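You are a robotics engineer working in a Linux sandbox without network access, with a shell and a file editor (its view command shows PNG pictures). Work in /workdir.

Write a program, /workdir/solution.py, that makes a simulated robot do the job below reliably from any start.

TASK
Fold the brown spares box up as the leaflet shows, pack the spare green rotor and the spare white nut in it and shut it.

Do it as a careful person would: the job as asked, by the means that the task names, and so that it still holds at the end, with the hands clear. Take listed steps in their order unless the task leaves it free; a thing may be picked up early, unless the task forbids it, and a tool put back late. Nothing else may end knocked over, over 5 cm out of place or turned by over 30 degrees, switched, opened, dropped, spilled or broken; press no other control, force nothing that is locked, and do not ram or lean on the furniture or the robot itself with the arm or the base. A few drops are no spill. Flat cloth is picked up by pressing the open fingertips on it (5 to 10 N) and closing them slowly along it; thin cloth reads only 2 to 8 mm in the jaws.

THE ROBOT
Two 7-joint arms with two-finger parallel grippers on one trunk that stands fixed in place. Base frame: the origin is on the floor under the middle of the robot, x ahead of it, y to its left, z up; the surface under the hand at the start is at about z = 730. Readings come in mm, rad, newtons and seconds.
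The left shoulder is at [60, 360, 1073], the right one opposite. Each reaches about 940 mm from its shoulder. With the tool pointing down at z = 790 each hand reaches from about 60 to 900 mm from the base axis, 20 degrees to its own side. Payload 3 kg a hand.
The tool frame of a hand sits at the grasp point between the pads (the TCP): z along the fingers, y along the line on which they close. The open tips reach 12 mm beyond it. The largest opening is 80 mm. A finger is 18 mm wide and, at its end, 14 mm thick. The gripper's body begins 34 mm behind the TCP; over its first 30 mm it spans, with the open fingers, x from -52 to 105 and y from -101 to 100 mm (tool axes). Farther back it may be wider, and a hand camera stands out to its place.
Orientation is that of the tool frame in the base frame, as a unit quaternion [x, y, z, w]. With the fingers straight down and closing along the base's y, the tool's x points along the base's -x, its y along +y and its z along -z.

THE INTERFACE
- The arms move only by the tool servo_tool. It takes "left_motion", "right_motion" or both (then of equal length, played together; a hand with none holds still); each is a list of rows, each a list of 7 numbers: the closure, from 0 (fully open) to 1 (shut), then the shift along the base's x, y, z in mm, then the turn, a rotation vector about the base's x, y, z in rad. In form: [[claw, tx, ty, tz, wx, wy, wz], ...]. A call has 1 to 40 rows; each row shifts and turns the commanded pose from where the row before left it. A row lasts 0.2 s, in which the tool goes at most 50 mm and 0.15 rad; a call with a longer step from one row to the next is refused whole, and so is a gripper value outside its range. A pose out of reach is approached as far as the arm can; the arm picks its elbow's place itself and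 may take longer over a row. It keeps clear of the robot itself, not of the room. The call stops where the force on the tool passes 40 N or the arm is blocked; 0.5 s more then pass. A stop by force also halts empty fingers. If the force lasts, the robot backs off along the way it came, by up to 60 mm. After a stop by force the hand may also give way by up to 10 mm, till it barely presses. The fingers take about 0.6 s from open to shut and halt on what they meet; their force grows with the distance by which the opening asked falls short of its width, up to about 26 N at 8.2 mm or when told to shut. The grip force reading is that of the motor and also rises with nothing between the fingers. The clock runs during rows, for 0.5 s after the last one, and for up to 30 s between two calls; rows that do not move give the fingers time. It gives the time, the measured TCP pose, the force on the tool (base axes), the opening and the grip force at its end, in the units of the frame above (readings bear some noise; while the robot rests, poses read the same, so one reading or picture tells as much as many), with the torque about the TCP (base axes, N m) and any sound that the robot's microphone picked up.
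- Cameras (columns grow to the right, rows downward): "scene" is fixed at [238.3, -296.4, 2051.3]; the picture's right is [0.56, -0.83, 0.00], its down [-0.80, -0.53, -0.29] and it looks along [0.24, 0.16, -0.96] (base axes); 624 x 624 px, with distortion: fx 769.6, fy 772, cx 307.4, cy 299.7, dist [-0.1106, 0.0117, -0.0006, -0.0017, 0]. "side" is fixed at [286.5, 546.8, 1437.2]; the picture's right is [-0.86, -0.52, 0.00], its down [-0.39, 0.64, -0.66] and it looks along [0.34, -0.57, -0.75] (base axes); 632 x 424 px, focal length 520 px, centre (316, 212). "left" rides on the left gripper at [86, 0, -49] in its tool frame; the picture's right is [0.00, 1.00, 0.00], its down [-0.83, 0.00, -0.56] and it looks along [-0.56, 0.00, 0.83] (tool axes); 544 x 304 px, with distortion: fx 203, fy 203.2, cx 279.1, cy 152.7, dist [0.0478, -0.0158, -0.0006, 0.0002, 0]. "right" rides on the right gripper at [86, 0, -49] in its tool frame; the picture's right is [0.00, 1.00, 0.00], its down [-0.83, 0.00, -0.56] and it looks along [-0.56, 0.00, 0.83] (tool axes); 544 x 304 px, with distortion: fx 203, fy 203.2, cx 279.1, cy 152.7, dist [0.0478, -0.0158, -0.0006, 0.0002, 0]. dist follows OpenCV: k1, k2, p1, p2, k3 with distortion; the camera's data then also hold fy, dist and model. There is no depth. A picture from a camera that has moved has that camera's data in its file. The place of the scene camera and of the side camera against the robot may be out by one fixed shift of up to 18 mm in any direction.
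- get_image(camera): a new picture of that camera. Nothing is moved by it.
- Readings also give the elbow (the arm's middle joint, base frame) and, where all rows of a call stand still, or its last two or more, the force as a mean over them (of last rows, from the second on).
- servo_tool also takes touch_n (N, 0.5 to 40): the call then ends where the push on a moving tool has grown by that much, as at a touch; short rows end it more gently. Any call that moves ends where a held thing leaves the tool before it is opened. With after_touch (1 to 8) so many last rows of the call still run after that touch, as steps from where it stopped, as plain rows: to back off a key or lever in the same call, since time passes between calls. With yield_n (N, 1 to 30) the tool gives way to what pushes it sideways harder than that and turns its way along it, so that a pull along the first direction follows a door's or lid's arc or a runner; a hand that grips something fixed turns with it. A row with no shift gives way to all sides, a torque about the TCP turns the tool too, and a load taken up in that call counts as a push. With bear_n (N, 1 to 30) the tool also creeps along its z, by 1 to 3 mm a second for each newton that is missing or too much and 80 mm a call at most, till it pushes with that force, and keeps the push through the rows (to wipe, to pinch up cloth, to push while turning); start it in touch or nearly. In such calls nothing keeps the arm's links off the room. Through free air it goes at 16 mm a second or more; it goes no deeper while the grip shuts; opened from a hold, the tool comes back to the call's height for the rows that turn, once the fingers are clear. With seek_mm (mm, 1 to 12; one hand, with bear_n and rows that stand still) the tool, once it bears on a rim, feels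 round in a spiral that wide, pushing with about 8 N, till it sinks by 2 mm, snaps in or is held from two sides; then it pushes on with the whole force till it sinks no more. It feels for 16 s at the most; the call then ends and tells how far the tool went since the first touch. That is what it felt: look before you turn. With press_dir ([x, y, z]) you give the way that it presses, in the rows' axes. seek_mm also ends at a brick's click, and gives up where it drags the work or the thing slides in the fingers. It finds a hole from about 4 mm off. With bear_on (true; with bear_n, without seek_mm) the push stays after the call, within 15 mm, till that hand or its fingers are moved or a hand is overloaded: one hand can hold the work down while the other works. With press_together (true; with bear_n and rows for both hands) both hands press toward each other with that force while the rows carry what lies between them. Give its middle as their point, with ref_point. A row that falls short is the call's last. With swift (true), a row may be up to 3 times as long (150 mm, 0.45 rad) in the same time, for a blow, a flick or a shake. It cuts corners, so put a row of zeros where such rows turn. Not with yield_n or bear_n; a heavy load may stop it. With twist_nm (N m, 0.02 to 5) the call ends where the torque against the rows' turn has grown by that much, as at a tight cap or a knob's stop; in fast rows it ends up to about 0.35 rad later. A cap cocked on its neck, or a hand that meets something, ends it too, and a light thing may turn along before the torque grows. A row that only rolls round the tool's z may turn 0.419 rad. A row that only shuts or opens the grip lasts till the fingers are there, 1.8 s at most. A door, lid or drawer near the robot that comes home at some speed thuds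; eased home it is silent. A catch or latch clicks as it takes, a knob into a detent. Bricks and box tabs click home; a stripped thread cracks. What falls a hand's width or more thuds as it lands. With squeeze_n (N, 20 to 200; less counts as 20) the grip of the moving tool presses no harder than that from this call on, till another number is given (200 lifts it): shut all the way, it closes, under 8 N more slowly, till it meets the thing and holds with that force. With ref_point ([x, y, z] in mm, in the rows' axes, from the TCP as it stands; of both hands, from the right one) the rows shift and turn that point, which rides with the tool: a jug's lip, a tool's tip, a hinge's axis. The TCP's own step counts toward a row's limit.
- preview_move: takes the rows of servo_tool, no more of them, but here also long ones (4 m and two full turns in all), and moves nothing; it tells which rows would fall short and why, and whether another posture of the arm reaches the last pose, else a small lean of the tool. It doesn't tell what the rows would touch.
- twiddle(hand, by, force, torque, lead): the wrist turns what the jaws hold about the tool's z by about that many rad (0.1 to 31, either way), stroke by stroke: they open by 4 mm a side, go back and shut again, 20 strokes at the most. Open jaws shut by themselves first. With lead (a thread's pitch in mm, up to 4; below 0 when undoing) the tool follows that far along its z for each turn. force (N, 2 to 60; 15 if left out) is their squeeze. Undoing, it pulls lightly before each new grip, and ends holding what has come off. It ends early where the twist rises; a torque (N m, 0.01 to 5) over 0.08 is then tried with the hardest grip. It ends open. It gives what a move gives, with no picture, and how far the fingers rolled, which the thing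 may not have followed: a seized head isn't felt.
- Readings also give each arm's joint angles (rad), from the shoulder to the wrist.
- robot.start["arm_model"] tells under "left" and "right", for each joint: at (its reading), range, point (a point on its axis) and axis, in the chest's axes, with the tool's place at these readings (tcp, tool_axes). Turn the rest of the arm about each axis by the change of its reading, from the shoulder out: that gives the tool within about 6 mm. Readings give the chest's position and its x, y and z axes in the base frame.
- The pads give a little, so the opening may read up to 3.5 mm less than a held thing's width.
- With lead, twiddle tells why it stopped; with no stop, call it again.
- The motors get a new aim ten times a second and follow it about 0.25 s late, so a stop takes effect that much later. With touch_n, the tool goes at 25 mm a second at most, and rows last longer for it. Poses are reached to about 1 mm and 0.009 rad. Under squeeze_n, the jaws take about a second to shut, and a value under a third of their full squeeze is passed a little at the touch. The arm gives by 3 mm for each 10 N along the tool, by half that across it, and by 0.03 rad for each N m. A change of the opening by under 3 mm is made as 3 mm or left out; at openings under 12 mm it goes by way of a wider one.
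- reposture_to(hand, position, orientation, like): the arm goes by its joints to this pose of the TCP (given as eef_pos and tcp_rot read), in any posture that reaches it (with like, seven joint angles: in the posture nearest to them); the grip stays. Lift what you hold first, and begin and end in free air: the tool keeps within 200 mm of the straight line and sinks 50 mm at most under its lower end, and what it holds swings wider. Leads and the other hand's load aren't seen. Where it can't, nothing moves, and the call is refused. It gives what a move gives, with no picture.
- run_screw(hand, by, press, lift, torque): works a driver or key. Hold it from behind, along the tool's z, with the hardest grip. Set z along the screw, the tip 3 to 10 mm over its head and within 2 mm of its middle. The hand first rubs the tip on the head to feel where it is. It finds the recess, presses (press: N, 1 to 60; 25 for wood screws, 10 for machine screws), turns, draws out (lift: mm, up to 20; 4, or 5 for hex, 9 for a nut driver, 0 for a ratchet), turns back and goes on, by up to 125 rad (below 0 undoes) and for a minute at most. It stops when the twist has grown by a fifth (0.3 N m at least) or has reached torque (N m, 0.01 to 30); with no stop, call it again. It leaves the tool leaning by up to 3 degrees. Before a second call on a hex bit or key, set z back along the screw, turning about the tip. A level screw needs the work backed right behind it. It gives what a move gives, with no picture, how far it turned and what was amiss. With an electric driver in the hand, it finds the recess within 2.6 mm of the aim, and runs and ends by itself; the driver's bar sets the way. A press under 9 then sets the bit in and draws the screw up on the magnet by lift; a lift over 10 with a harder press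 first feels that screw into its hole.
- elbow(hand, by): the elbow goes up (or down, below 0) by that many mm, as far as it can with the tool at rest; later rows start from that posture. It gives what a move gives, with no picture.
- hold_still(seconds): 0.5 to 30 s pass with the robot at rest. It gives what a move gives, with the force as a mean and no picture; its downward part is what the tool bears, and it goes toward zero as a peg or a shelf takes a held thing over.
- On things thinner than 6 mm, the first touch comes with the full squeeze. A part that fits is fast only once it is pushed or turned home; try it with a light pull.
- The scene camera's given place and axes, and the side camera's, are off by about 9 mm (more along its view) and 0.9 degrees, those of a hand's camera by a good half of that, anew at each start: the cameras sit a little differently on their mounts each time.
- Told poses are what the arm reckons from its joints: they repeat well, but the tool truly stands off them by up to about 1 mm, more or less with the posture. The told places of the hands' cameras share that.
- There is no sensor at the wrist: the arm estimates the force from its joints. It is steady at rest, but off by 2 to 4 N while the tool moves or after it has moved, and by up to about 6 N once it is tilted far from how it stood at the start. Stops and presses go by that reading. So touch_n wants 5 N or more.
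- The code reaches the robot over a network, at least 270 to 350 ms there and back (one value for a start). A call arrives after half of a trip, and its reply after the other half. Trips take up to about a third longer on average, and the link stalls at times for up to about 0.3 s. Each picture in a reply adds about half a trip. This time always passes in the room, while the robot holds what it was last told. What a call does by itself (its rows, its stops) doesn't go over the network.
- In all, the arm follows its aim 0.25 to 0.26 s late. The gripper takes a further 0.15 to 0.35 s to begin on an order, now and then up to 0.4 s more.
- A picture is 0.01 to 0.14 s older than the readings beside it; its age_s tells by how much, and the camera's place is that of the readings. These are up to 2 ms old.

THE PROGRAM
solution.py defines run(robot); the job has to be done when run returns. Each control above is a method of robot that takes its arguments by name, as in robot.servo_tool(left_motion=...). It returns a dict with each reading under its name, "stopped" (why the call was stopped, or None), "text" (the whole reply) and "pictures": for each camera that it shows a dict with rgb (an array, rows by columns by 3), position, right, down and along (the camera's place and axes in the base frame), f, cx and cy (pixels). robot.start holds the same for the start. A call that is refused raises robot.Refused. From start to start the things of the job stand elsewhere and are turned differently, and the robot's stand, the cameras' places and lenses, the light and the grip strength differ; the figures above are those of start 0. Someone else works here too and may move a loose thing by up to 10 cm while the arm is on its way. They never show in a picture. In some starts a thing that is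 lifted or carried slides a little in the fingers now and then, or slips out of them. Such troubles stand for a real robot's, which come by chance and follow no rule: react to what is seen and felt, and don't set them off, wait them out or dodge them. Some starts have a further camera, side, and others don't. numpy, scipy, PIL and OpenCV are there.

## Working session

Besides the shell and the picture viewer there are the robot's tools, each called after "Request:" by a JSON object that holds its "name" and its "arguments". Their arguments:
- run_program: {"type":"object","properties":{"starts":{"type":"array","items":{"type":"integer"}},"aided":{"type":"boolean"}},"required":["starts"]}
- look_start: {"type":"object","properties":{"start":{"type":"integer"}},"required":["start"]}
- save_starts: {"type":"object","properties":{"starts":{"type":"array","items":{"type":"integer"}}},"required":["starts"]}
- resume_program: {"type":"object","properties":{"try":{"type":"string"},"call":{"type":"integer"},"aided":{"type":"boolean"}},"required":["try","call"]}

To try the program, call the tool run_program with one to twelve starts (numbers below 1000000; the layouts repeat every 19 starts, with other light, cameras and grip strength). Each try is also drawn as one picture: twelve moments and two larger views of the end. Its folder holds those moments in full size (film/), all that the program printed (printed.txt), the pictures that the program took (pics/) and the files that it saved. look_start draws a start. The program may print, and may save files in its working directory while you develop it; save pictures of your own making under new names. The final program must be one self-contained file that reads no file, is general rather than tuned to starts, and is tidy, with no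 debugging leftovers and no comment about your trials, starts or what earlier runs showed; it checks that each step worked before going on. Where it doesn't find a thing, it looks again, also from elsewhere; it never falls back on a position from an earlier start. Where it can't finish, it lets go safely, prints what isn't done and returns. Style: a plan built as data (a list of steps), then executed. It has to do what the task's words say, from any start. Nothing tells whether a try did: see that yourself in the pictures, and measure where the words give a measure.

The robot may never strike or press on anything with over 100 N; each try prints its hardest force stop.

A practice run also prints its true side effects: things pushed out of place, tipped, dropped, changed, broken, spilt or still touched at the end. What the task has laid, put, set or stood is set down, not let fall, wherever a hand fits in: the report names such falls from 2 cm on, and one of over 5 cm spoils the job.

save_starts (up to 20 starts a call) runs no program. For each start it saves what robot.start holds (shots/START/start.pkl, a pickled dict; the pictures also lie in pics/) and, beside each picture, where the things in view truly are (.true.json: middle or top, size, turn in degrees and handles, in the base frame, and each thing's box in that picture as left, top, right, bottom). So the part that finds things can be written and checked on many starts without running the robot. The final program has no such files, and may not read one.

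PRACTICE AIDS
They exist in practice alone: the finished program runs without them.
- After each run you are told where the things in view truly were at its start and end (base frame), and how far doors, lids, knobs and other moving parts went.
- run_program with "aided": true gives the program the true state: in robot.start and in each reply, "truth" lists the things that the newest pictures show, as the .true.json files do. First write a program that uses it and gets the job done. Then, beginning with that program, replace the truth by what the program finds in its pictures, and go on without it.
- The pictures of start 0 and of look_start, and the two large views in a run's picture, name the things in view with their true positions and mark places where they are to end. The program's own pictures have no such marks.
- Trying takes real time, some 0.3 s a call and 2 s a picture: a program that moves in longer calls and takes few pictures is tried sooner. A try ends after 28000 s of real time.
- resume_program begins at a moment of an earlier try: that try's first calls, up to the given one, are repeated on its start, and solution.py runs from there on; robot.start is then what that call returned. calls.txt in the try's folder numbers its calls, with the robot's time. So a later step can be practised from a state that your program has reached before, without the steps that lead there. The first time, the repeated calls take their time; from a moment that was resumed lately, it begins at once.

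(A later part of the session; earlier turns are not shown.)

```bash
cd /workdir; for r in 030_start0 042_start12 043_start0 048_start0 052_start0 053_start0; do echo "=== $r"; cat runs/$r/solution.py; done
```

```text
=== 030_start0
import sys; sys.path.insert(0,'/workdir')
from prim import *
def run(robot):
    G=Rig(robot); G.boxtruth()
    park(G,'left'); refresh(G)
    drag(G,475,20); drag(G,475,20)
    G.go('right',at([120,-200,120],own('right')),**Q)
    hold(G,'left',-62,30,tool(0,10,0),depth=11,z=4.5); G.boxtruth()
    R=own('right')
    if not heel(G,'right',(96.5,-40),(1,0),48.5,R,'RS'): return
    sweep(G,'right',(96.5,-40),(1,0),48.5,R,'RS',(152,))
    G.rel('left',[0,0,70],**Q); G.go('left',at([-170,120,100],own('left')),**Q); G.boxtruth()
    G.go('right',at([70,-40,90],tool(180,0,0)),**Q)
    hold(G,'right',70,-30,tool(180,0,0),depth=12,z=3); G.boxtruth()
    R=own('left')
    if not heel(G,'left',(-96.5,45),(-1,0),48.5,R,'LS'): return
    sweep(G,'left',(-96.5,45),(-1,0),48.5,R,'LS',(152,))
    G.rel('right',[0,0,80],**Q); G.go('right',at([100,-150,100],own('right')),tag='sides done'); G.boxtruth()
    G.go('left',at([0,135,90],tool()),**Q)
    hold(G,'left',0,135,tool(),depth=11); G.boxtruth()
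    ear(G,'right',1,-1,'RF'); G.boxtruth()
    ear(G,'right',-1,-1,'LF')
    G.rel('left',[0,0,80],tag='front ears done')
=== 042_start12
import sys; sys.path.insert(0,'/workdir')
from prim import *
def run(robot):
    G=Rig(robot); G.boxtruth()
    park(G,'left'); refresh(G); x,y=G.c[0]-50,G.c[1]+40
    drag(G,x,y); drag(G,x,y)
    G.go('right',at([120,-200,120],own('right')),**Q)
    hold(G,'left',-62,30,tool(0,10,0),depth=11,z=4.5); G.boxtruth()
    R=own('right')
    heel(G,'right',(96.5,-40),(1,0),48.5,R)
    sweep(G,'right',(96.5,-40),(1,0),48.5,R,'RS',(60,90,120,152,))
    G.rel('left',[0,0,90],**Q); G.go('left',at([0,165,90],tool()),**Q)
    hold(G,'left',0,165,tool(),depth=11); G.boxtruth()
    ear(G,'right',1,-1,'RF',zt=13)
=== 043_start0
import sys; sys.path.insert(0,'/workdir')
from prim import *
def run(robot):
    G=Rig(robot); refresh(G)
    G.go('left',at([0,110,120],tool()),**Q)
    hold(G,'left',-17,120,tool(),depth=12); G.boxtruth()
    ear2(G,'right',-1,-1,'LF')
    ear2(G,'right',1,-1,'RF')
    R=tool(180); h='right'; U=50
    G.go(h,at([0,-200,100],own(h)),at([U,-200,100],R),**Q)
    edge,z=heel(G,h,(U,-89),(0,-1),105,R,path=[(-5.5,0),(-5.5,6),(-5.5,13),(-6.5,26),(-12,42),(-19,54)])
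    ys=ysign(R,[0,1,0]); W=44
    def P(v,z,w=W,lean=0): return at([U,v,z],tool(180,0,lean),(0,ys*(w/2+14),11.7),1-w/80)
    def N(v,z,w,lean=0): return at([U,v,z],tool(180,0,lean),(0,ys*w/2,11.7),1-w/80)
    def E(fw,wt,iw,low=5,pre=2,lean=0):
        if fw+wt+iw<90: c=chain(fw,wt,iw,49.5)-[0,low]
        else: c=chain(fw,wt,iw,49.5-low)
        return P(*(c+pre*np.array([cosd(fw),-sind(fw)])),lean=lean)
    G.go(h,P(-200,3),P(-200,3),P(-200,3),P(-200,3),P(-189,2),P(-188,10),P(-186,20),step=6,tag='a0')
    G.go(h,E(15,12,10),E(21,19,14),E(28,32,14),step=10,tag='a')
    G.go(h,E(35,44,14),E(48,46,14),step=10,tag='b0')
    G.go(h,E(60,46,14),step=10,tag='b')
    G.go(h,E(72,46,14),step=10,tag='c0')
    G.go(h,E(80,46,14),step=10,tag='c')
    G.go(h,E(80,58,14),step=6,tag='d')
    G.go(h,E(80,70,14),step=6,tag='e')
    G.go(h,E(80,84,14),step=6,tag='f')
    G.go(h,N(-55,44,W),step=4,tag='g')
    G.go(h,N(-55,37,W),step=4,tag='h')
    G.go(h,N(-56,30,38),step=3,tag='i')
    G.go(h,N(-62,22,30),step=3,tag='j')
    G.go(h,N(-70,16,22),step=3,tag='k')
=== 048_start0
import sys; sys.path.insert(0,'/workdir')
from prim import *
def run(robot):
    G=Rig(robot); restore(G); refresh(G)
    R=tool(180); h='right'; U=50
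    ys=ysign(R,[0,1,0]); W=44
    def N(v,z,w=W,lean=0): return at([U,v,z],tool(180,0,lean),(0,ys*w/2,11.7),1-w/80)
    G.go(h,N(-55,48),step=4,tag='48')
    G.go(h,N(-55,50.5),step=4,tag='50.5')
    G.go(h,*[N(-55,50.5)]*10,step=4,tag='wait')
    G.go(h,N(-47,50.5),step=4,tag='fwd')
    for k in range(3):
        G.go(h,N(-59,50.5),step=4,tag='back')
        G.go(h,N(-47,50.5),step=4,tag='fwd')
    G.go(h,N(-52,47,40),step=4,tag='47')
    G.go(h,N(-54,42,37),step=4,tag='42')
    G.go(h,N(-57,36,34),step=4,tag='36')
    if abs(G.r['right_force'][2])>20: return
    G.go(h,N(-62,28,29),step=3,tag='h')
    G.go(h,N(-70,22,21),step=3,tag='i')
    G.go(h,N(-74,11,17),step=3,tag='j')
    G.go(h,*[at([U,-85,11],R)]*5,squeeze_n=200,tag='pinch')
    G.go(h,*[at([U,-85,11],R,g=0.7)]*5,at([U,-85,90],R,g=0.7),tag='free')
=== 052_start0
import sys; sys.path.insert(0,'/workdir')
from prim import *
def run(robot):
    G=Rig(robot); restore(G); refresh(G); G.both=True
    R=tool(180); h='right'; U=50
    ys=ysign(R,[0,1,0]); W=44
    def N(v,z,w=W,lean=0): return at([U,v,z],tool(180,0,lean),(0,ys*w/2,11.7),1-w/80)
    G.go(h,N(-45,50.5,48),N(-43,50.5,52),N(-41,50.5,56),N(-38,50.5,60),step=3,tag='slide')
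    G.go(h,N(-40,50,60),N(-41,43,60),N(-43,36,57),step=4,tag='20')
    G.go(h,N(-46,29,50),N(-50,22,42),step=4,tag='40')
    G.go(h,N(-53,15,39),N(-56,10,36),step=3,tag='55')
    G.go(h,N(-61,5.5,30),step=3,tag='65')
    G.go(h,N(-68,6,22),step=3,tag='75')
    G.go(h,N(-75,7.5,13),step=3,tag='85')
    G.go(h,*[at([U,-85.5,8],R)]*5,squeeze_n=200,tag='pinch')
    if G.r['right_gripper_width']>12:
        G.go(h,at([U,-85.5,10],R),step=2,tag='up')
        G.go(h,at([U,-89,10],R),step=2,tag='push')
        G.go(h,at([U,-85.5,9],tool(180,0,5)),step=2,turn=0.03,tag='roll')
        G.go(h,at([U,-85.5,8],R),step=2,turn=0.03,tag='roll')
    G.go(h,at([U,-85.5,5],R),step=2,tag='seat')
    G.go(h,*[at([U,-85,8],R,g=0.7)]*5,at([U,-85,90],R,g=0.7),tag='free')
=== 053_start0
import sys; sys.path.insert(0,'/workdir')
from prim import *
def run(robot):
    G=Rig(robot); restore(G); refresh(G); G.w=300
    R=tool(180); h='right'; U=50
    G.go(h,*[at([U,-84,70],R)]*4,at([U,-84,57],R),tag='above')
    for z in (52,50,48,46,44,42,40):
        r=G.go(h,at([U,-84,z],R),step=2,tag=f'{z}')
        log({k:v for k,v in r.items() if 'sound' in k})
    G.go(h,at([U,-84,90],R),tag='free')
    log(G.r['text'])
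    park(G,'right'); park(G,'left'); G.pic('scene','a'); log(G.angles())
```

```bash
cd /workdir; for r in 055_start0 056_start0 059_start0 062_start0; do echo "=== $r"; cat runs/$r/solution.py; done; cat my/close_v2.py
```

```text
=== 055_start0
import sys; sys.path.insert(0,'/workdir')
from prim import *
def run(robot):
    G=Rig(robot); restore(G); refresh(G)
    G.go('right',at([0,-100,130],own('right')),**Q)
    hold(G,'right',0,-92,own('right',10),depth=7,z=51)
    ear2(G,'left',-1,1,'LB',end=-64)
    ear2(G,'left',1,1,'RB',end=-64)
    lift(G,'left'); G.go('left',at([0,330,100],own('left')),**Q)
    lift(G,'right',130); G.go('right',at([0,180,120],own('right',18)),**Q)
    hold(G,'right',0,180,own('right',18),g=0.4,depth=12,pt=(9,0,11.7)); G.boxtruth()
    flip(G,'left',(92,266),(1,0),41,own('left'),'RW',[120,172],dig=4,R2=own('left',12))
    G.go('left',at([60,330,100],own('left',12)),at([-60,330,100],own('left',12)),**Q)
    flip(G,'left',(-92,266),(-1,0),41,own('left'),'LW',[120,172],dig=4,R2=own('left',12))
    G.go('left',at([0,360,100],own('left')),**Q)
    flip(G,'left',(0,305.6),(0,1),40.4,own('left'),'FL',[100,145],R2=own('left',12))
    lift(G,'right')
=== 056_start0
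import sys; sys.path.insert(0,'/workdir')
from prim import *
def run(robot):
    G=Rig(robot); restore(G); refresh(G)
    G.rel('right',[0,0,-4],tag='more')
    G.go('left',at([0,380,100],own('left')),at([0,380,100],tool(0)),**Q)
    flip(G,'left',(0,305.6),(0,1),40.4,tool(0),'FL',[100,145],R2=own('left',12))
    lift(G,'right',130); G.go('right',at([0,-100,130],own('right')),**Q)
    hold(G,'right',0,-92,own('right',10),depth=11,z=51); G.boxtruth()
    lid_up(G)
=== 059_start0
import sys; sys.path.insert(0,'/workdir')
from prim import *
def run(robot):
    G=Rig(robot); restore(G); refresh(G)
    ear3(G,'left',1,'RB',start=1); ear3(G,'left',-1,'LB',start=1)
    G.go('left',at([0,360,110],own('left')),at([0,360,110],tool(0)),**Q)
    lift(G,'right',110)
    hold(G,'right',-96.5,-40,own('right',10),g=1,depth=7,z=49.5,via=50); refresh(G)
    h='left'; R=tool(0); pt=nose(R,[0,-1,0])
    def P(v,z): return at([0,v,z],R,pt,1)
    def A(b,l,pre=2,eng=12):
        v,z=lidpt(b,l); e=b+l
        if e<=90: return P(v-pre,z-eng)
        return P(*lidpt(b,l,168.6-eng,1.5))
    G.go(h,P(330,60),P(325,18),**Q)
    G.go(h,A(0,10,-3),A(0,12),step=5,tag='engage')
    G.go(h,*[A(0,l) for l in (15,20,25,30)],step=10,tag='0,30')
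    for b0,b1 in ((0,15),(15,35),(35,55),(55,75),(75,90)):
        G.go(h,*[A(b,30) for b in np.linspace(b0,b1,5)],step=12,tag=f'{b1},30')
    G.pic('scene')
    G.go(h,*[A(b,30) for b in np.linspace(90,35,8)],P(260,160),step=20,tag='back')
    G.pic('scene')
=== 062_start0
import sys; sys.path.insert(0,'/workdir')
from prim import *
def run(robot):
    G=Rig(robot); restore(G); refresh(G)
    lift(G,'right',80); R=own('right',35)
    hold(G,'right',-96.5,-55,R,g=1,depth=9,z=49.5,pt=(9,0,11.7),via=25); refresh(G)
    h='left'
    def A(b,l,lam,g=1,up=0):
        v,z=lidpt(b,l,168.6,0); return at([0,v,z],tool(0,0,lam),(0,0,26+up),g)
    G.go(h,A(0,11,0,.6,50),A(0,11,0,.6),**Q)
    G.go(h,*[A(0,11,0)]*4,squeeze_n=20,tag='grip')
    way=[(0,11,0),(10,18,10),(30,20,25),(50,20,35),(72,20,42)]
    for w0,w1 in zip(way,way[1:]):
        G.go(h,*[A(*w) for w in np.linspace(w0,w1,5)[1:]],step=12,tag=str(w1))
    G.go(h,*[A(*w) for w in np.linspace(w1,(28,15,25),8)[1:]],step=15,tag='back')
    G.go(h,*[A(28,15,25,.3)]*4,tag='open')
    G.go(h,A(28,15,25,.3,60),step=15,tag='off')
    def B(b,l,d=148,off=1.5):
        lam=np.clip(b+l-135,-40,0); R=tool(0,0,lam); return at([0,*lidpt(b,l,d,off)],R,nose(R,[0,-1,0]))
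    G.go(h,at([0,320,200],tool(0)),B(22,14,190,30),B(22,14,150,25),tag='behind')
    way=[(22,14,150),(35,20,145),(50,25,138),(65,30,130),(80,33,125),(90,36,125)]
    for w0,w1 in zip(way,way[1:]):
        G.go(h,*[B(*w) for w in np.linspace(w0,w1,4)[1:]],step=12,tag=str(w1))
    G.go(h,B(90,45,125),step=12,tag='45')
    G.rel('right',[0,0,14],step=5,tag='holder up'); G.rel('right',[0,-150,60],tag='holder away')
    way=[(90,l,125) for l in (45,55,62,70,76,82,87,90,92)]
    for w0,w1 in zip(way,way[1:]):
        G.go(h,*[B(*w) for w in np.linspace(w0,w1,4)[1:]],step=8,tag=str(w1))
    G.rel(h,[0,0,10],step=5,tag='up'); G.rel(h,[0,0,15],step=5,tag='up'); G.rel(h,[0,0,30],step=10,tag='up')
    G.pic('scene'); log(G.angles())
import sys; sys.path.insert(0,'/workdir')
from prim import *
def run(robot):
    G=Rig(robot); restore(G); refresh(G)
    lift(G,'right',80); RR=own('right',25)
    hold(G,'right',-25,-86,RR,g=1,depth=9,z=51,pt=(9,0,11.7),via=25); refresh(G)
    h='left'
    G.go(h,at([0,330,200],tool(0)),at([0,340,200],own('left',20)),onlid(22,14,195,off=30),onlid(22,14,150,off=22),tag='behind')
    way=[(22,14,150),(35,20,145),(50,25,138),(65,30,130),(80,33,125),(88,35,125)]
    G.go(h,*[onlid(*w) for w0,w1 in zip(way,way[1:]) for w in np.linspace(w0,w1,4)[1:]],step=14,tag='up')
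    def T(v,z): return at([-25,v,z],RR,(-9,0,11.7))
    G.go('right',T(-70,66),T(-125,66),step=10,tag='holder off')
    for l in (45,55,65,72): G.go(h,onlid(90,l-4,115),onlid(90,l,115),step=10,tag=str(l))
    G.go('right',T(-72,64),step=8,tag='tuck')
    G.go2([onlid(90,l,115) for l in (76,80)],[T(-73,64),T(-77,64)],step=5,tag='80')
    G.go('right',T(-108,70),T(-115,90),step=10,tag='away')
    for l in (84,87,90,92): G.go(h,onlid(90,l,115),step=5,tag=str(l))
    G.rel(h,[0,0,10],step=5,tag='up'); G.rel(h,[0,0,15],step=5,tag='up'); G.rel(h,[0,0,30],step=10,tag='up')
    G.pic('scene'); log(G.angles())
```

View /workdir/start0/pics/000_scene.png

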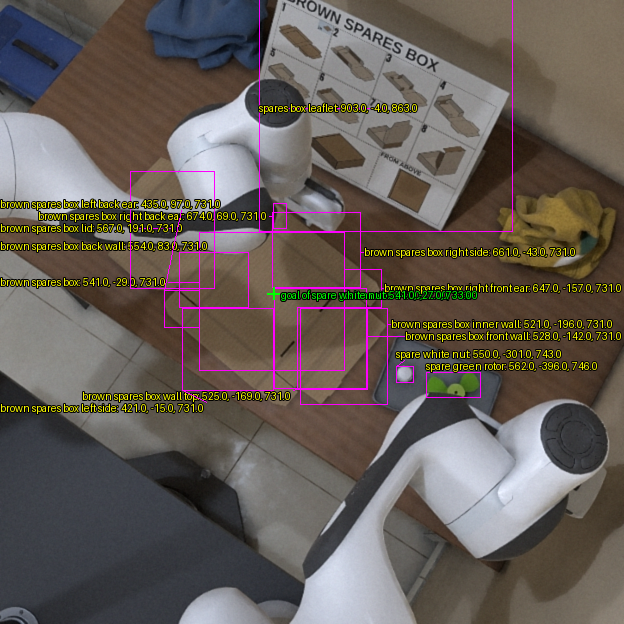

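View /workdir/my/leafs.png

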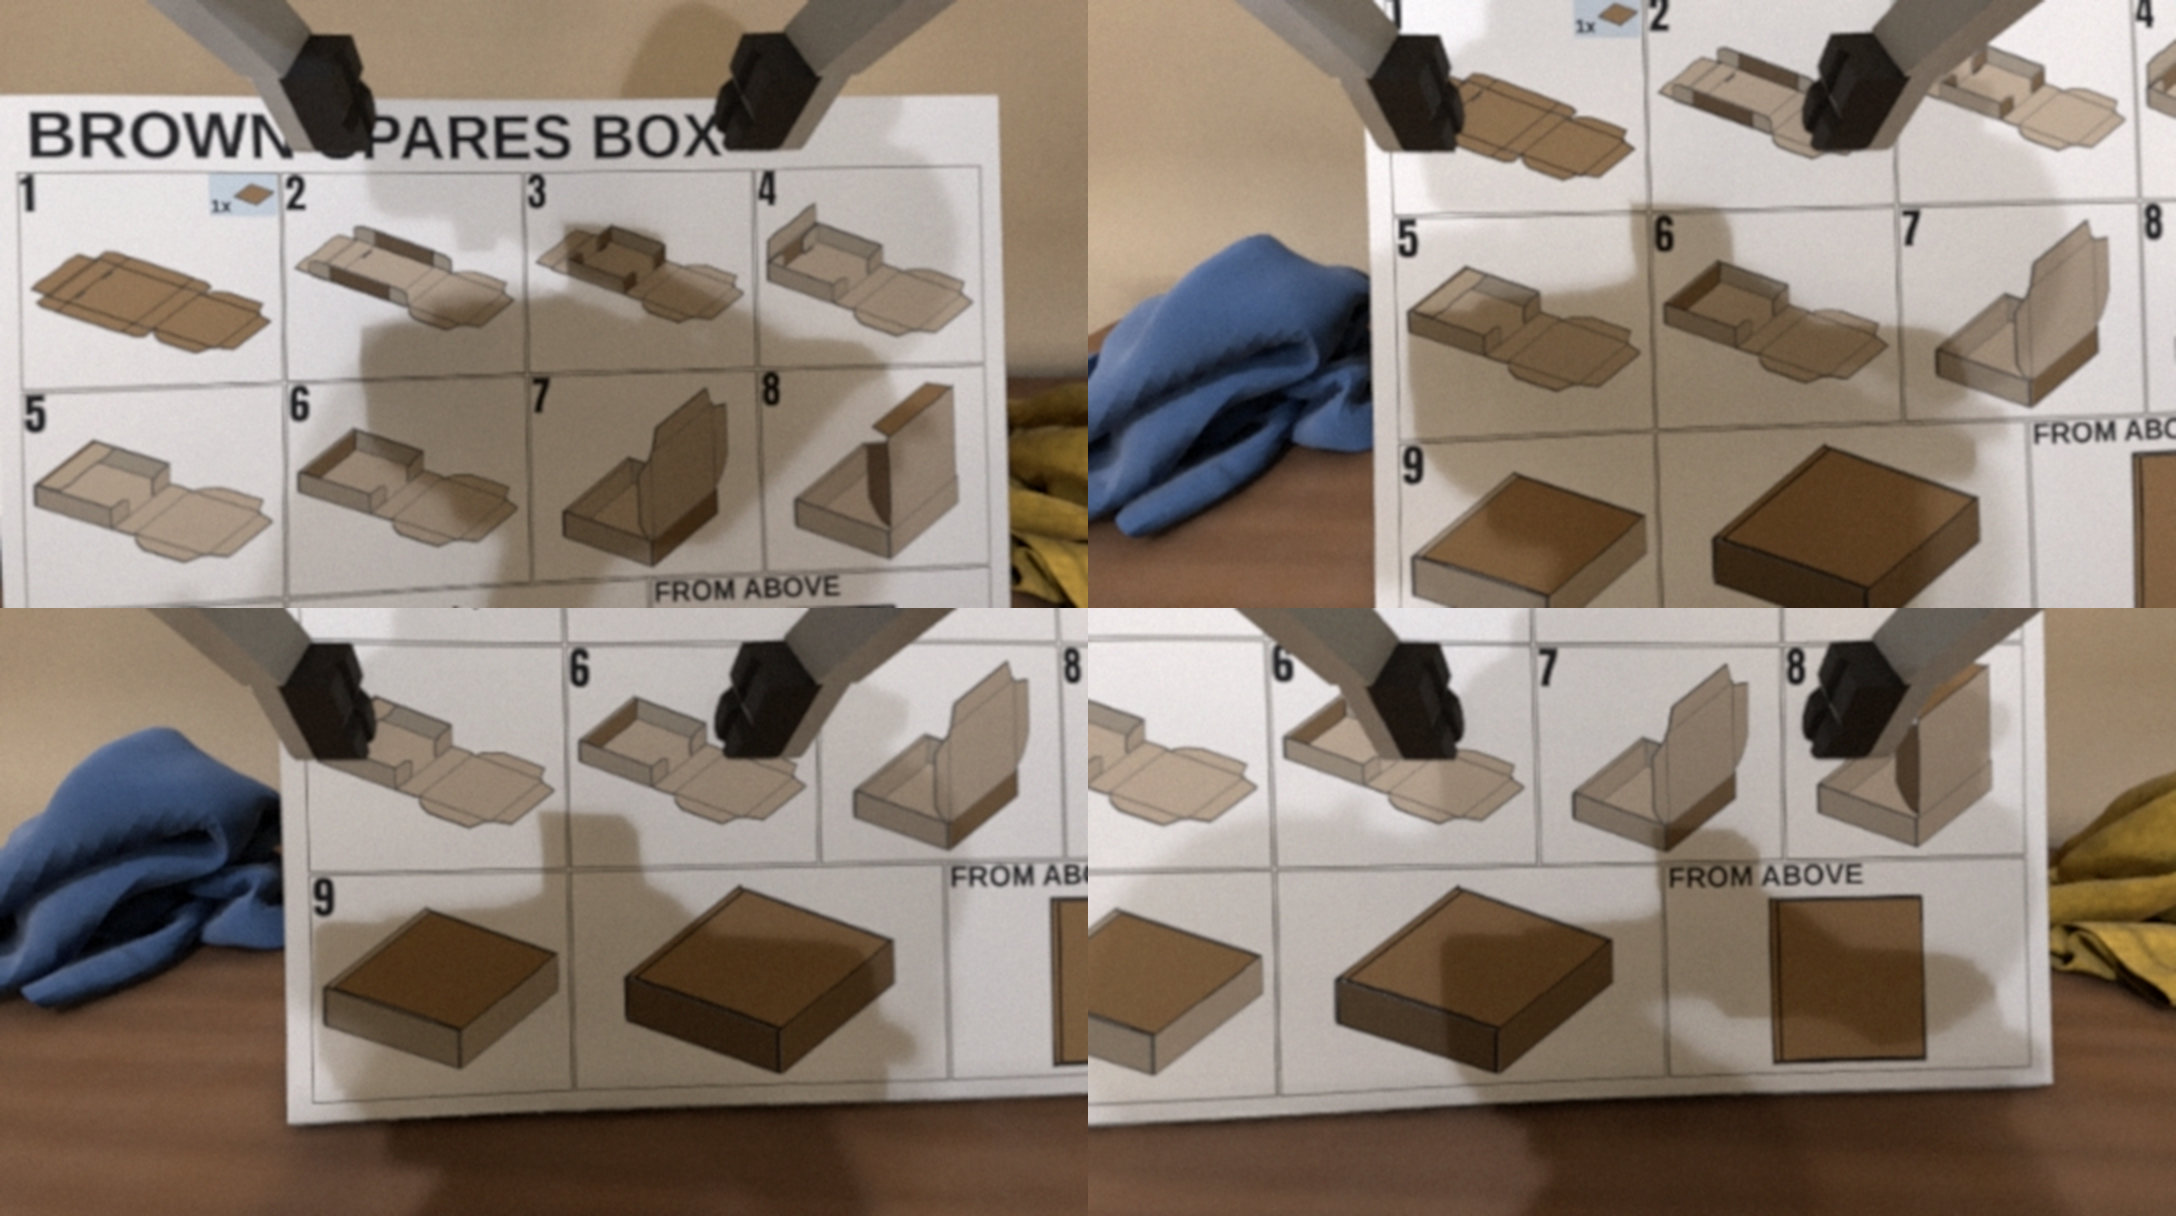

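```bash
cd /workdir; cat my/lay.py; python3 my/lay.py 2>&1 | head -50; cat my/cal.py | head -80
```

```text
import json,glob,pickle,numpy as np
def truth(i):
    T={}
    for f in glob.glob(f'/workdir/shots/{i}/pics/*.true.json'):
        for t in json.load(open(f))['things']: T[t['name']]=t
    return T
def rect(t):
    a=np.radians(t['yaw']); R=np.array([[np.cos(a),-np.sin(a)],[np.sin(a),np.cos(a)]])
    return np.array(t['centre'][:2])+(np.array([[1,1],[1,-1],[-1,-1],[-1,1]])*np.array(t['size'][:2])/2)@R.T
if __name__=='__main__':
    from PIL import Image,ImageDraw
    im=Image.new('RGB',(5*330,4*330),'white'); d=ImageDraw.Draw(im)
    for i in range(19):
        T=truth(i); b=T['brown spares box']; a=np.radians(b['yaw']);R=np.array([[np.cos(a),np.sin(a)],[-np.sin(a),np.cos(a)]])
        B=lambda P:(np.atleast_2d(P)[:,:2]-b['centre'][:2])@R.T
        o=np.array([(i%5)*330+150,(i//5)*330+150])
        S=lambda P:[tuple(o+0.3*np.array([-v,-u])) for u,v in P]
        d.polygon(S([(145,141),(145,-146),(97,-146),(97,-194),(-97,-194),(-97,-146),(-145,-146),(-145,141),(-133,298),(-80,346),(80,346),(133,298)]),outline='brown')
        d.text(tuple(o),f"{i} x{b['centre'][0]:.0f} y{b['yaw']:.0f}",fill='black')
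        for n,t in T.items():
            if 'brown' in n: continue
            if 'size' in t and 'centre' in t: d.polygon(S(B(rect(t))),outline='blue' if 'leaf' in n else 'green' if 'spare' in n else 'gray')
            elif 'corners' in t: d.polygon(S(B(t['corners'])),outline='orange')
        for y in (360,-360): p=S(B([60,y]))[0]; d.ellipse([p[0]-3,p[1]-3,p[0]+3,p[1]+3],fill='red')
    im.save('my/a.png')
import sys,glob,re; sys.path.insert(0,'/workdir')
from kin import *
np.set_printoptions(precision=0,suppress=True,linewidth=200)
s=pickle.load(open('shots/7/start.pkl','rb'))
A={h:Arm(s,h) for h in ('left','right')}
out=pickle.load(open(sorted(glob.glob('runs/*/cal.pkl'))[-1],'rb'))
for t,ql,qr,sep in out:
    S=[]
    for h,q in (('left',ql),('right',qr)):
        p,R,P,_=A[h].fk(q); S.append(dict(fore=(P[3],P[4]),w=(P[4],P[6]),hand=(P[6],p-R[:,2]*60),p=p,R=R))
    m=re.findall(r'out of reach.*',t)
    print(sep,int(np.linalg.norm(S[0]['p']-S[1]['p'])),np.array([segd(*S[0][a],*S[1][b]) for a in ('fore','w','hand') for b in ('fore','w','hand')]),int(hand_gap((S[0]['p'],S[0]['R'],0),(S[1]['p'],S[1]['R'],0))),[x[48:170] for x in m])
```

```bash
cd /workdir; for r in 030_start0 042_start3 043_start0 048_start0 052_start0; do echo "=== $r"; cut -c1-170 runs/$r/log.txt; done
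```

```text
=== 030_start0
[11] press  L -1,230,15 e -1,0,7 F -5,1,13 R 0,-39,15 e 0,1,7 F -6,-5,17 |  box=0,0,1 y-7 
[14] drag  L -96,267,15 e 4,-2,7 F 4,-2,11 R -63,0,15 e 3,-1,7 F 5,-5,12 |  box=-63,40,1 y-2 
  box at [482.  18. 730.] -1.7746864013243677
[18] press  L -1,230,15 e -1,0,7 F -5,1,14 R -1,-40,15 e -1,0,7 F -7,-4,19 |  box=0,0,1 y-2 
[19] drag  L -10,231,15 e 4,-1,7 F 5,-1,11 R -4,-38,15 e 2,0,7 F 3,-3,15 |  box=-3,2,1 y0 
  box at [478.  20. 730.] -0.4583509581467809
[28] hold  L -64,31,16 e 3,-1,11 F -1,0,25 |  box=0,0,1 y0 
[33] touch  R 137,-40,15 e 0,0,3 F -4,-1,3 |  box=0,0,1 y0 
  zc 3.2 j 2 e -0.3
[40] press  R 155,-42,15 e 3,-2,1 F 7,-1,-4 | RS=2 box=-1,-1,1 y-1 
  edge 44.7
[43] arc  R 135,-42,51 e 3,-2,2 F 6,-4,-1 | RS=53 box=-2,-1,1 y-1 
[50] 152  R 75,-40,40 e 2,0,8 F 7,-1,10 | RS=140 RF=-10 RB=-10 box=-2,-1,1 y-1 
[53] free  R 131,-41,91 e -1,-1,-1 F -1,1,-2 | RS=73 RF=-2 RB=-2 box=-2,-1,1 y-1 
[65] hold  R 69,-30,15 e 2,2,12 F 0,-1,23 |  box=0,0,1 y-1 
[68] touch  L -136,45,15 e 1,0,3 F -2,-1,4 |  box=0,0,1 y-1 
  zc 3.1 j 2 e 0.8
[75] press  L -157,46,12 e -5,1,0 F -11,2,-1 |  box=1,0,1 y-1 
  edge 46.0
[77] arc  L -137,47,49 e -3,2,2 F -12,3,7 | LS=52 box=2,0,1 y-2 
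[84] 152  L -74,45,39 e 0,0,7 F -8,0,10 | LS=143 LF=-15 LB=-15 box=2,0,1 y-2 
[88] free  L -133,45,93 e 0,0,2 F -1,1,-1 | LS=74 LF=-7 LB=-7 box=2,0,1 y-2 
[92] sides done  R 99,-151,112 e -1,-1,0 F -1,1,-1 |  box=0,0,1 y-2 
[99] hold  L -1,135,15 e 2,-1,11 F -1,0,24 |  box=0,0,1 y-2 
[103] RF45  R 95,-126,29 e 1,-4,1 F 3,-7,0 | RS=107 RF=19 FW=-5 WT=2 IW=2 BW=1 box=0,0,3 y-2 t1  R:fing-RF-4
[105] RF90  R 75,-111,33 e 8,-15,5 F 16,-33,8 | RS=112 RF=41 FW=-18 WT=10 IW=4 BW=3 box=-5,7,8 y-3 t4  R:fing-RF1
[106] RF135  R 72,-108,34 e 10,-40,6 F -2,2,-2 stopped in row 2 (right hand): the force on the tool passed its limit at 45 N (the readings are from after the | RS=81 RF=2
[108] RF172  R 84,-54,28 e 0,-1,0 F 0,-2,-3 | RS=71 RF=18 box=-42,62,2 y-9  R:fing-RF1
[112] free  R 74,-103,98 e 0,-1,0 F 1,-1,-3 |  box=-49,62,2 y-11 
[117] LF45  R -93,-123,28 e 1,-1,1 F -3,-1,-3 | LS=88 LF=12 FW=-0 box=16,3,2 y-7  R:fing-LF-2
[119] LF90  R -72,-100,28 e -5,-5,0 F 0,-1,0 right hand out of reach, approached as far as the arm can: row 5 (row 5: the arm would meet the other arm; sho | LS=93 LF=2 b
=== 042_start3
[11] press  L 0,230,15 e 0,0,8 F -5,2,19 R 1,-41,15 e 1,-1,7 F -4,-4,15 |  box=0,0,1 y2 
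[13] drag  L -35,269,15 e 4,-3,7 F 4,-5,14 R -46,0,15 e 4,-2,7 F 4,-10,17 |  box=-40,39,1 y1 
  box at [546.  33. 730.] 1.116610270540076
[18] press  L 1,229,15 e 1,-1,8 F -3,1,17 R 0,-41,15 e 0,-1,7 F -4,-6,17 |  box=0,0,1 y1 
[19] drag  L 0,230,15 e 4,-2,8 F 2,-2,14 R -4,-40,15 e 5,-2,8 F 6,-6,14 |  box=-2,0,1 y0 
  box at [542.  34. 730.] 0.4583509581467809
[28] hold  L -63,29,16 e 3,-3,11 F 2,0,26 |  box=1,0,1 y0 
[38] press zc3.2 e-0.1  R 155,-42,14 e 3,-2,2 F 10,-2,1 | RS=2 box=-1,-1,1 y0 
  edge 44.3
[40] arc  R 146,-43,38 e 4,-3,2 F 9,-5,1 | RS=32 box=-2,-1,1 y0 
[42] off  R 165,-41,14 e 0,-1,1 F 0,-2,1 | RS=10 box=-2,-1,1 y0 
[47] 60  R 133,-41,49 e 0,-1,1 F 2,-2,1 | RS=13 box=-2,-1,1 y0 
[48] 90  R 109,-41,56 e 0,-1,1 F 1,-2,0 |  box=-2,-1,1 y0 
[50] 120  R 89,-41,50 e 0,-1,1 F 1,-1,1 |  box=-2,-1,1 y0 
[52] 152  R 73,-40,33 e 0,0,1 F 0,-1,1 |  box=-2,-1,1 y0 
[56] free  R 132,-41,92 e 0,-1,0 F 0,-3,1 |  box=-2,-1,1 y0 
[63] hold  L 0,165,15 e 3,-1,11 F -3,1,26 |  box=-3,0,1 y0 
[72] RF90  R 89,-98,25 e 0,-1,1 F 1,-3,0 w58.0 f0 |  box=0,0,1 y0 
[74] slide  R 90,-66,25 e 0,-1,0 F 0,-2,0 w58.0 f0 |  box=0,0,1 y0 
[75] half  R 89,-66,25 e -1,-1,0 F 1,-2,0 w30.0 f0 |  box=0,0,1 y0 
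[78] pinch  R 96,-65,25 e 0,0,1 F 0,-2,2 |  box=0,0,1 y0 
[82] free  R 89,-104,93 e -1,-1,1 F 2,-1,1 w58.0 f0 |  box=0,0,1 y0 
=== 043_start0
[100] hold  L -18,119,14 e 3,-2,12 F -3,-1,29 | LS=74 RS=73 RF=-2 LB=-7 RB=-2 box=0,0,1 y-2 
[106] LF a  R -55,-99,48 e 0,0,0 F 0,0,-2 | LS=89 LF=87 box=0,0,1 y-2 
[108] LF  R -51,-81,48 e 1,0,0 F 0,0,-2 | LS=85 LF=114 box=0,0,1 y-2 
[110] free  R -60,-135,101 e 0,0,0 F 2,-2,-2 | LS=74 LF=58 box=0,0,1 y-2 
[116] RF a  R 56,-99,48 e 1,0,0 F 1,-3,-5 | RS=89 RF=87 box=0,0,1 y-2 
[117] RF  R 53,-81,48 e 1,0,0 F -2,-1,-3 | RS=84 RF=113 box=0,0,1 y-2 
[120] free  R 61,-135,102 e 1,0,0 F -1,-1,-2 | RS=73 RF=57 box=0,0,1 y-2 
[132] press zc3.5 e-0.0  R 51,-205,14 e 1,-4,2 F -5,-12,5 | RF=61 box=1,0,1 y-1  R:body-RF-4
  edge 101.9
[135] arc  R 51,-187,66 e 1,-1,0 F 1,-5,-3 | RF=57 FW=19 WT=13 IW=12 box=1,1,1 y-1 
[138] off  R 51,-214,13 e 1,0,0 F -2,0,-2 | FW=2 WT=-1 IW=-1 box=1,1,1 y-1  R:body-RF-5
[141] a0  R 51,-225,31 e 1,-3,-1 F -2,-5,-2 w42.6 f0 | FW=9 WT=2 IW=2 box=1,1,1 y-1 
[144] a  R 50,-185,83 e 0,-1,0 F -3,-5,-2 w42.9 f0 | FW=22 WT=38 IW=15 box=1,1,1 y-1 
[146] b0  R 50,-144,96 e 0,-1,-1 F -4,-4,-1 w43.1 f0 | LS=67 LF=63 RF=62 FW=41 WT=56 IW=13 box=1,1,1 y-1 
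[147] b  R 50,-126,99 e 0,0,0 F -3,-3,-1 w43.1 f0 | LS=65 RS=64 LF=72 RF=72 FW=54 WT=58 IW=11 box=1,1,1 y-1 
[148] c0  R 50,-108,97 e 0,0,0 F 1,-2,-2 w43.3 f0 | LF=83 RF=83 FW=65 WT=58 box=1,1,1 y-1 
[149] c  R 50,-96,94 e 0,0,0 F -1,-4,0 w43.3 f0 | LF=92 RF=92 FW=74 box=1,1,1 y-1 
[151] d  R 50,-88,88 e 0,1,3 F -4,-2,5 w43.5 f0 | LS=67 RS=67 LF=101 RF=102 FW=78 WT=62 box=1,1,1 y-1 
[152] e  R 50,-82,80 e 0,3,4 F -7,0,8 w44.1 f1 | LS=72 RS=72 LF=110 RF=110 FW=81 WT=67 IW=13 box=1,1,1 y-1 
[153] f  R 51,-77,70 e 1,5,7 F -4,6,12 w44.8 f3 | LS=79 RS=79 LF=120 RF=120 FW=83 WT=75 box=1,1,1 y-1 
[155] g  R 50,-74,61 e 0,3,5 F -3,3,8 w44.1 f1 | LS=90 RS=91 LF=121 RF=124 FW=85 WT=86 box=1,1,1 y-1 
[156] h  R 50,-74,59 e 0,3,11 F -7,1,21 w43.9 f1 | LS=92 RS=92 LF=122 RF=125 WT=87 IW=12 box=1,1,1 y-1 
[158] i  R 52,-71,61 e 2,4,19 F 0,0,-1 w50.7 f0 stopped in row 3 (right hand): the force on the tool passed its limit at 46 N (the readings are from after the | LS=90 RS=
[161] j  R 50,-77,34 e 0,0,0 F 0,2,2 w30.2 f1 | LF=90 RF=90 FW=89 WT=97 IW=47 box=2,-1,1 y-2  R:fing-FW-1 R:fing-WT-1
[162] k  R 50,-80,28 e 0,1,0 F 0,3,1 w23.0 f3 | IW=61 box=2,-1,1 y-2  R:fing-FW-1 R:fing-WT-1
=== 048_start0
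[157] 48  R 50,-76,62 e 0,1,2 F -2,-1,1 w43.5 f0 | LS=90 RS=90 RF=122 LB=-7 RB=-2 FW=84 WT=88 IW=11 box=0,0,1 y-1 
[158] 50.5  R 50,-77,63 e 0,0,1 F -2,-2,0 w43.5 f0 | LS=89 RS=89 RF=117 IW=9 box=0,0,1 y-1 
[160] wait  R 50,-77,63 e 0,0,1 F -2,-2,0 w43.5 f0 |  box=0,0,1 y-1 
[162] fwd  R 51,-69,63 e 1,0,1 F 0,-4,-1 w43.3 f0 | RF=115 FW=88 WT=85 IW=8 box=0,0,1 y-1 
[163] back  R 51,-80,64 e 1,1,2 F 1,2,1 w43.9 f0 | RF=97 FW=76 WT=92 IW=10 box=0,0,1 y-1 
[165] fwd  R 51,-69,63 e 1,0,1 F 1,-4,-1 w43.5 f0 | RF=102 FW=85 WT=88 IW=8 box=0,0,1 y-1 
[166] back  R 51,-79,64 e 1,2,2 F 2,3,1 w44.3 f1 | RF=90 FW=75 WT=94 IW=11 box=0,0,1 y-1 
[168] fwd  R 50,-69,63 e 0,0,1 F 1,-4,1 w43.5 f0 | RF=95 FW=85 WT=88 IW=8 box=0,0,1 y-1 
[169] back  R 50,-78,63 e 0,3,1 F -1,4,0 w44.3 f2 | RF=89 FW=79 WT=90 IW=10 box=0,0,1 y-1 
[170] fwd  R 50,-69,63 e 0,0,1 F 0,-2,1 w43.5 f0 | RF=94 FW=85 WT=88 IW=7 box=0,0,1 y-1 
[172] 47  R 50,-71,63 e 0,1,4 F -2,0,8 w41.2 f2 | RF=92 WT=90 box=0,0,1 y-1 
[174] 42  R 50,-71,62 e 0,2,9 F -6,-4,18 w37.8 f1 | FW=86 IW=5 box=0,0,1 y-1 
[176] 36  R 51,-70,62 e 1,4,15 F -8,-4,30 w34.4 f2 | RF=94 FW=89 IW=3 box=0,0,1 y-1 
=== 052_start0
[173] slide  L -17,119,14 e 3,-2,12 F -3,1,29 R 51,-68,63 e 1,0,0 F -1,-2,0 w60.0 f0 | LS=88 RS=88 RF=96 LB=-7 RB=-2 FW=87 WT=87 IW=7 box=0,0,1 y-1 
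[175] 20  L -17,119,14 e 3,-2,12 F -3,0,29 R 51,-71,50 e 1,1,2 F -3,-1,3 w57.2 f0 | LS=90 RS=90 RF=90 FW=84 WT=90 IW=22 box=0,0,1 y-1 
[176] 40  L -17,119,14 e 3,-2,12 F -3,0,29 R 51,-70,36 e 1,1,2 F 0,-2,4 w42.2 f1 | FW=90 WT=98 IW=30 box=0,0,1 y-1  R:fing-FW1 R:fing-WT1
[179] 55  L -17,119,15 e 3,-2,12 F -2,-1,3 R 51,-73,24 e 1,1,2 F 2,0,-2 w36.5 f2 stopped in row 5 (right hand): the held thing left the tool; the commanded pose is now th
[180] 65  L -17,119,15 e 3,-2,12 F -2,0,2 R 51,-75,20 e 1,1,2 F 0,0,2 w28.9 f2 | IW=57 box=0,0,1 y-1  R:fing-FW-1 R:fing-WT-0
[182] 75  L -17,119,15 e 3,-2,12 F -2,-1,2 R 51,-79,19 e 1,0,1 F 0,1,0 w25.6 f12 | FW=89 WT=96 IW=63 box=0,-1,1 y-1  R:fing-FW-1 R:body-FW2 R:fing-WT-1 R:body-WT2
[183] 85  L -17,119,15 e 3,-2,12 F -2,0,4 R 50,-82,20 e 0,-1,0 F -1,-2,-2 w20.3 f23 | LS=89 RS=89 WT=81 IW=84 box=-1,-2,2 y-1  R:fing-FW0 R:fing-WT0 R:body-WT1 R:body-IW1
[186] pinch  L -17,119,15 e 3,-1,12 F -3,1,4 R 50,-86,19 e 0,0,0 F -2,-3,-3 w9.3 f24 | FW=90 WT=72 IW=108 box=-1,0,2 y-1  R:fing-FW-0 R:fing-WT-0 R:body-WT0 R:fing-IW-0 R
[187] seat  L -17,119,15 e 3,-2,12 F -2,0,3 R 50,-86,19 e 0,0,3 F -4,-3,5 w9.3 f24 |  box=-1,0,1 y-1  R:fing-FW-0 R:fing-WT-0 R:body-WT0 R:fing-IW-0 R:body-IW0
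[189] free  L -17,119,15 e 3,-2,12 F -2,0,2 R 51,-86,101 e 1,-1,0 F -3,0,-4 w24.3 f0 | WT=76 IW=103 box=-1,0,2 y-1 
```

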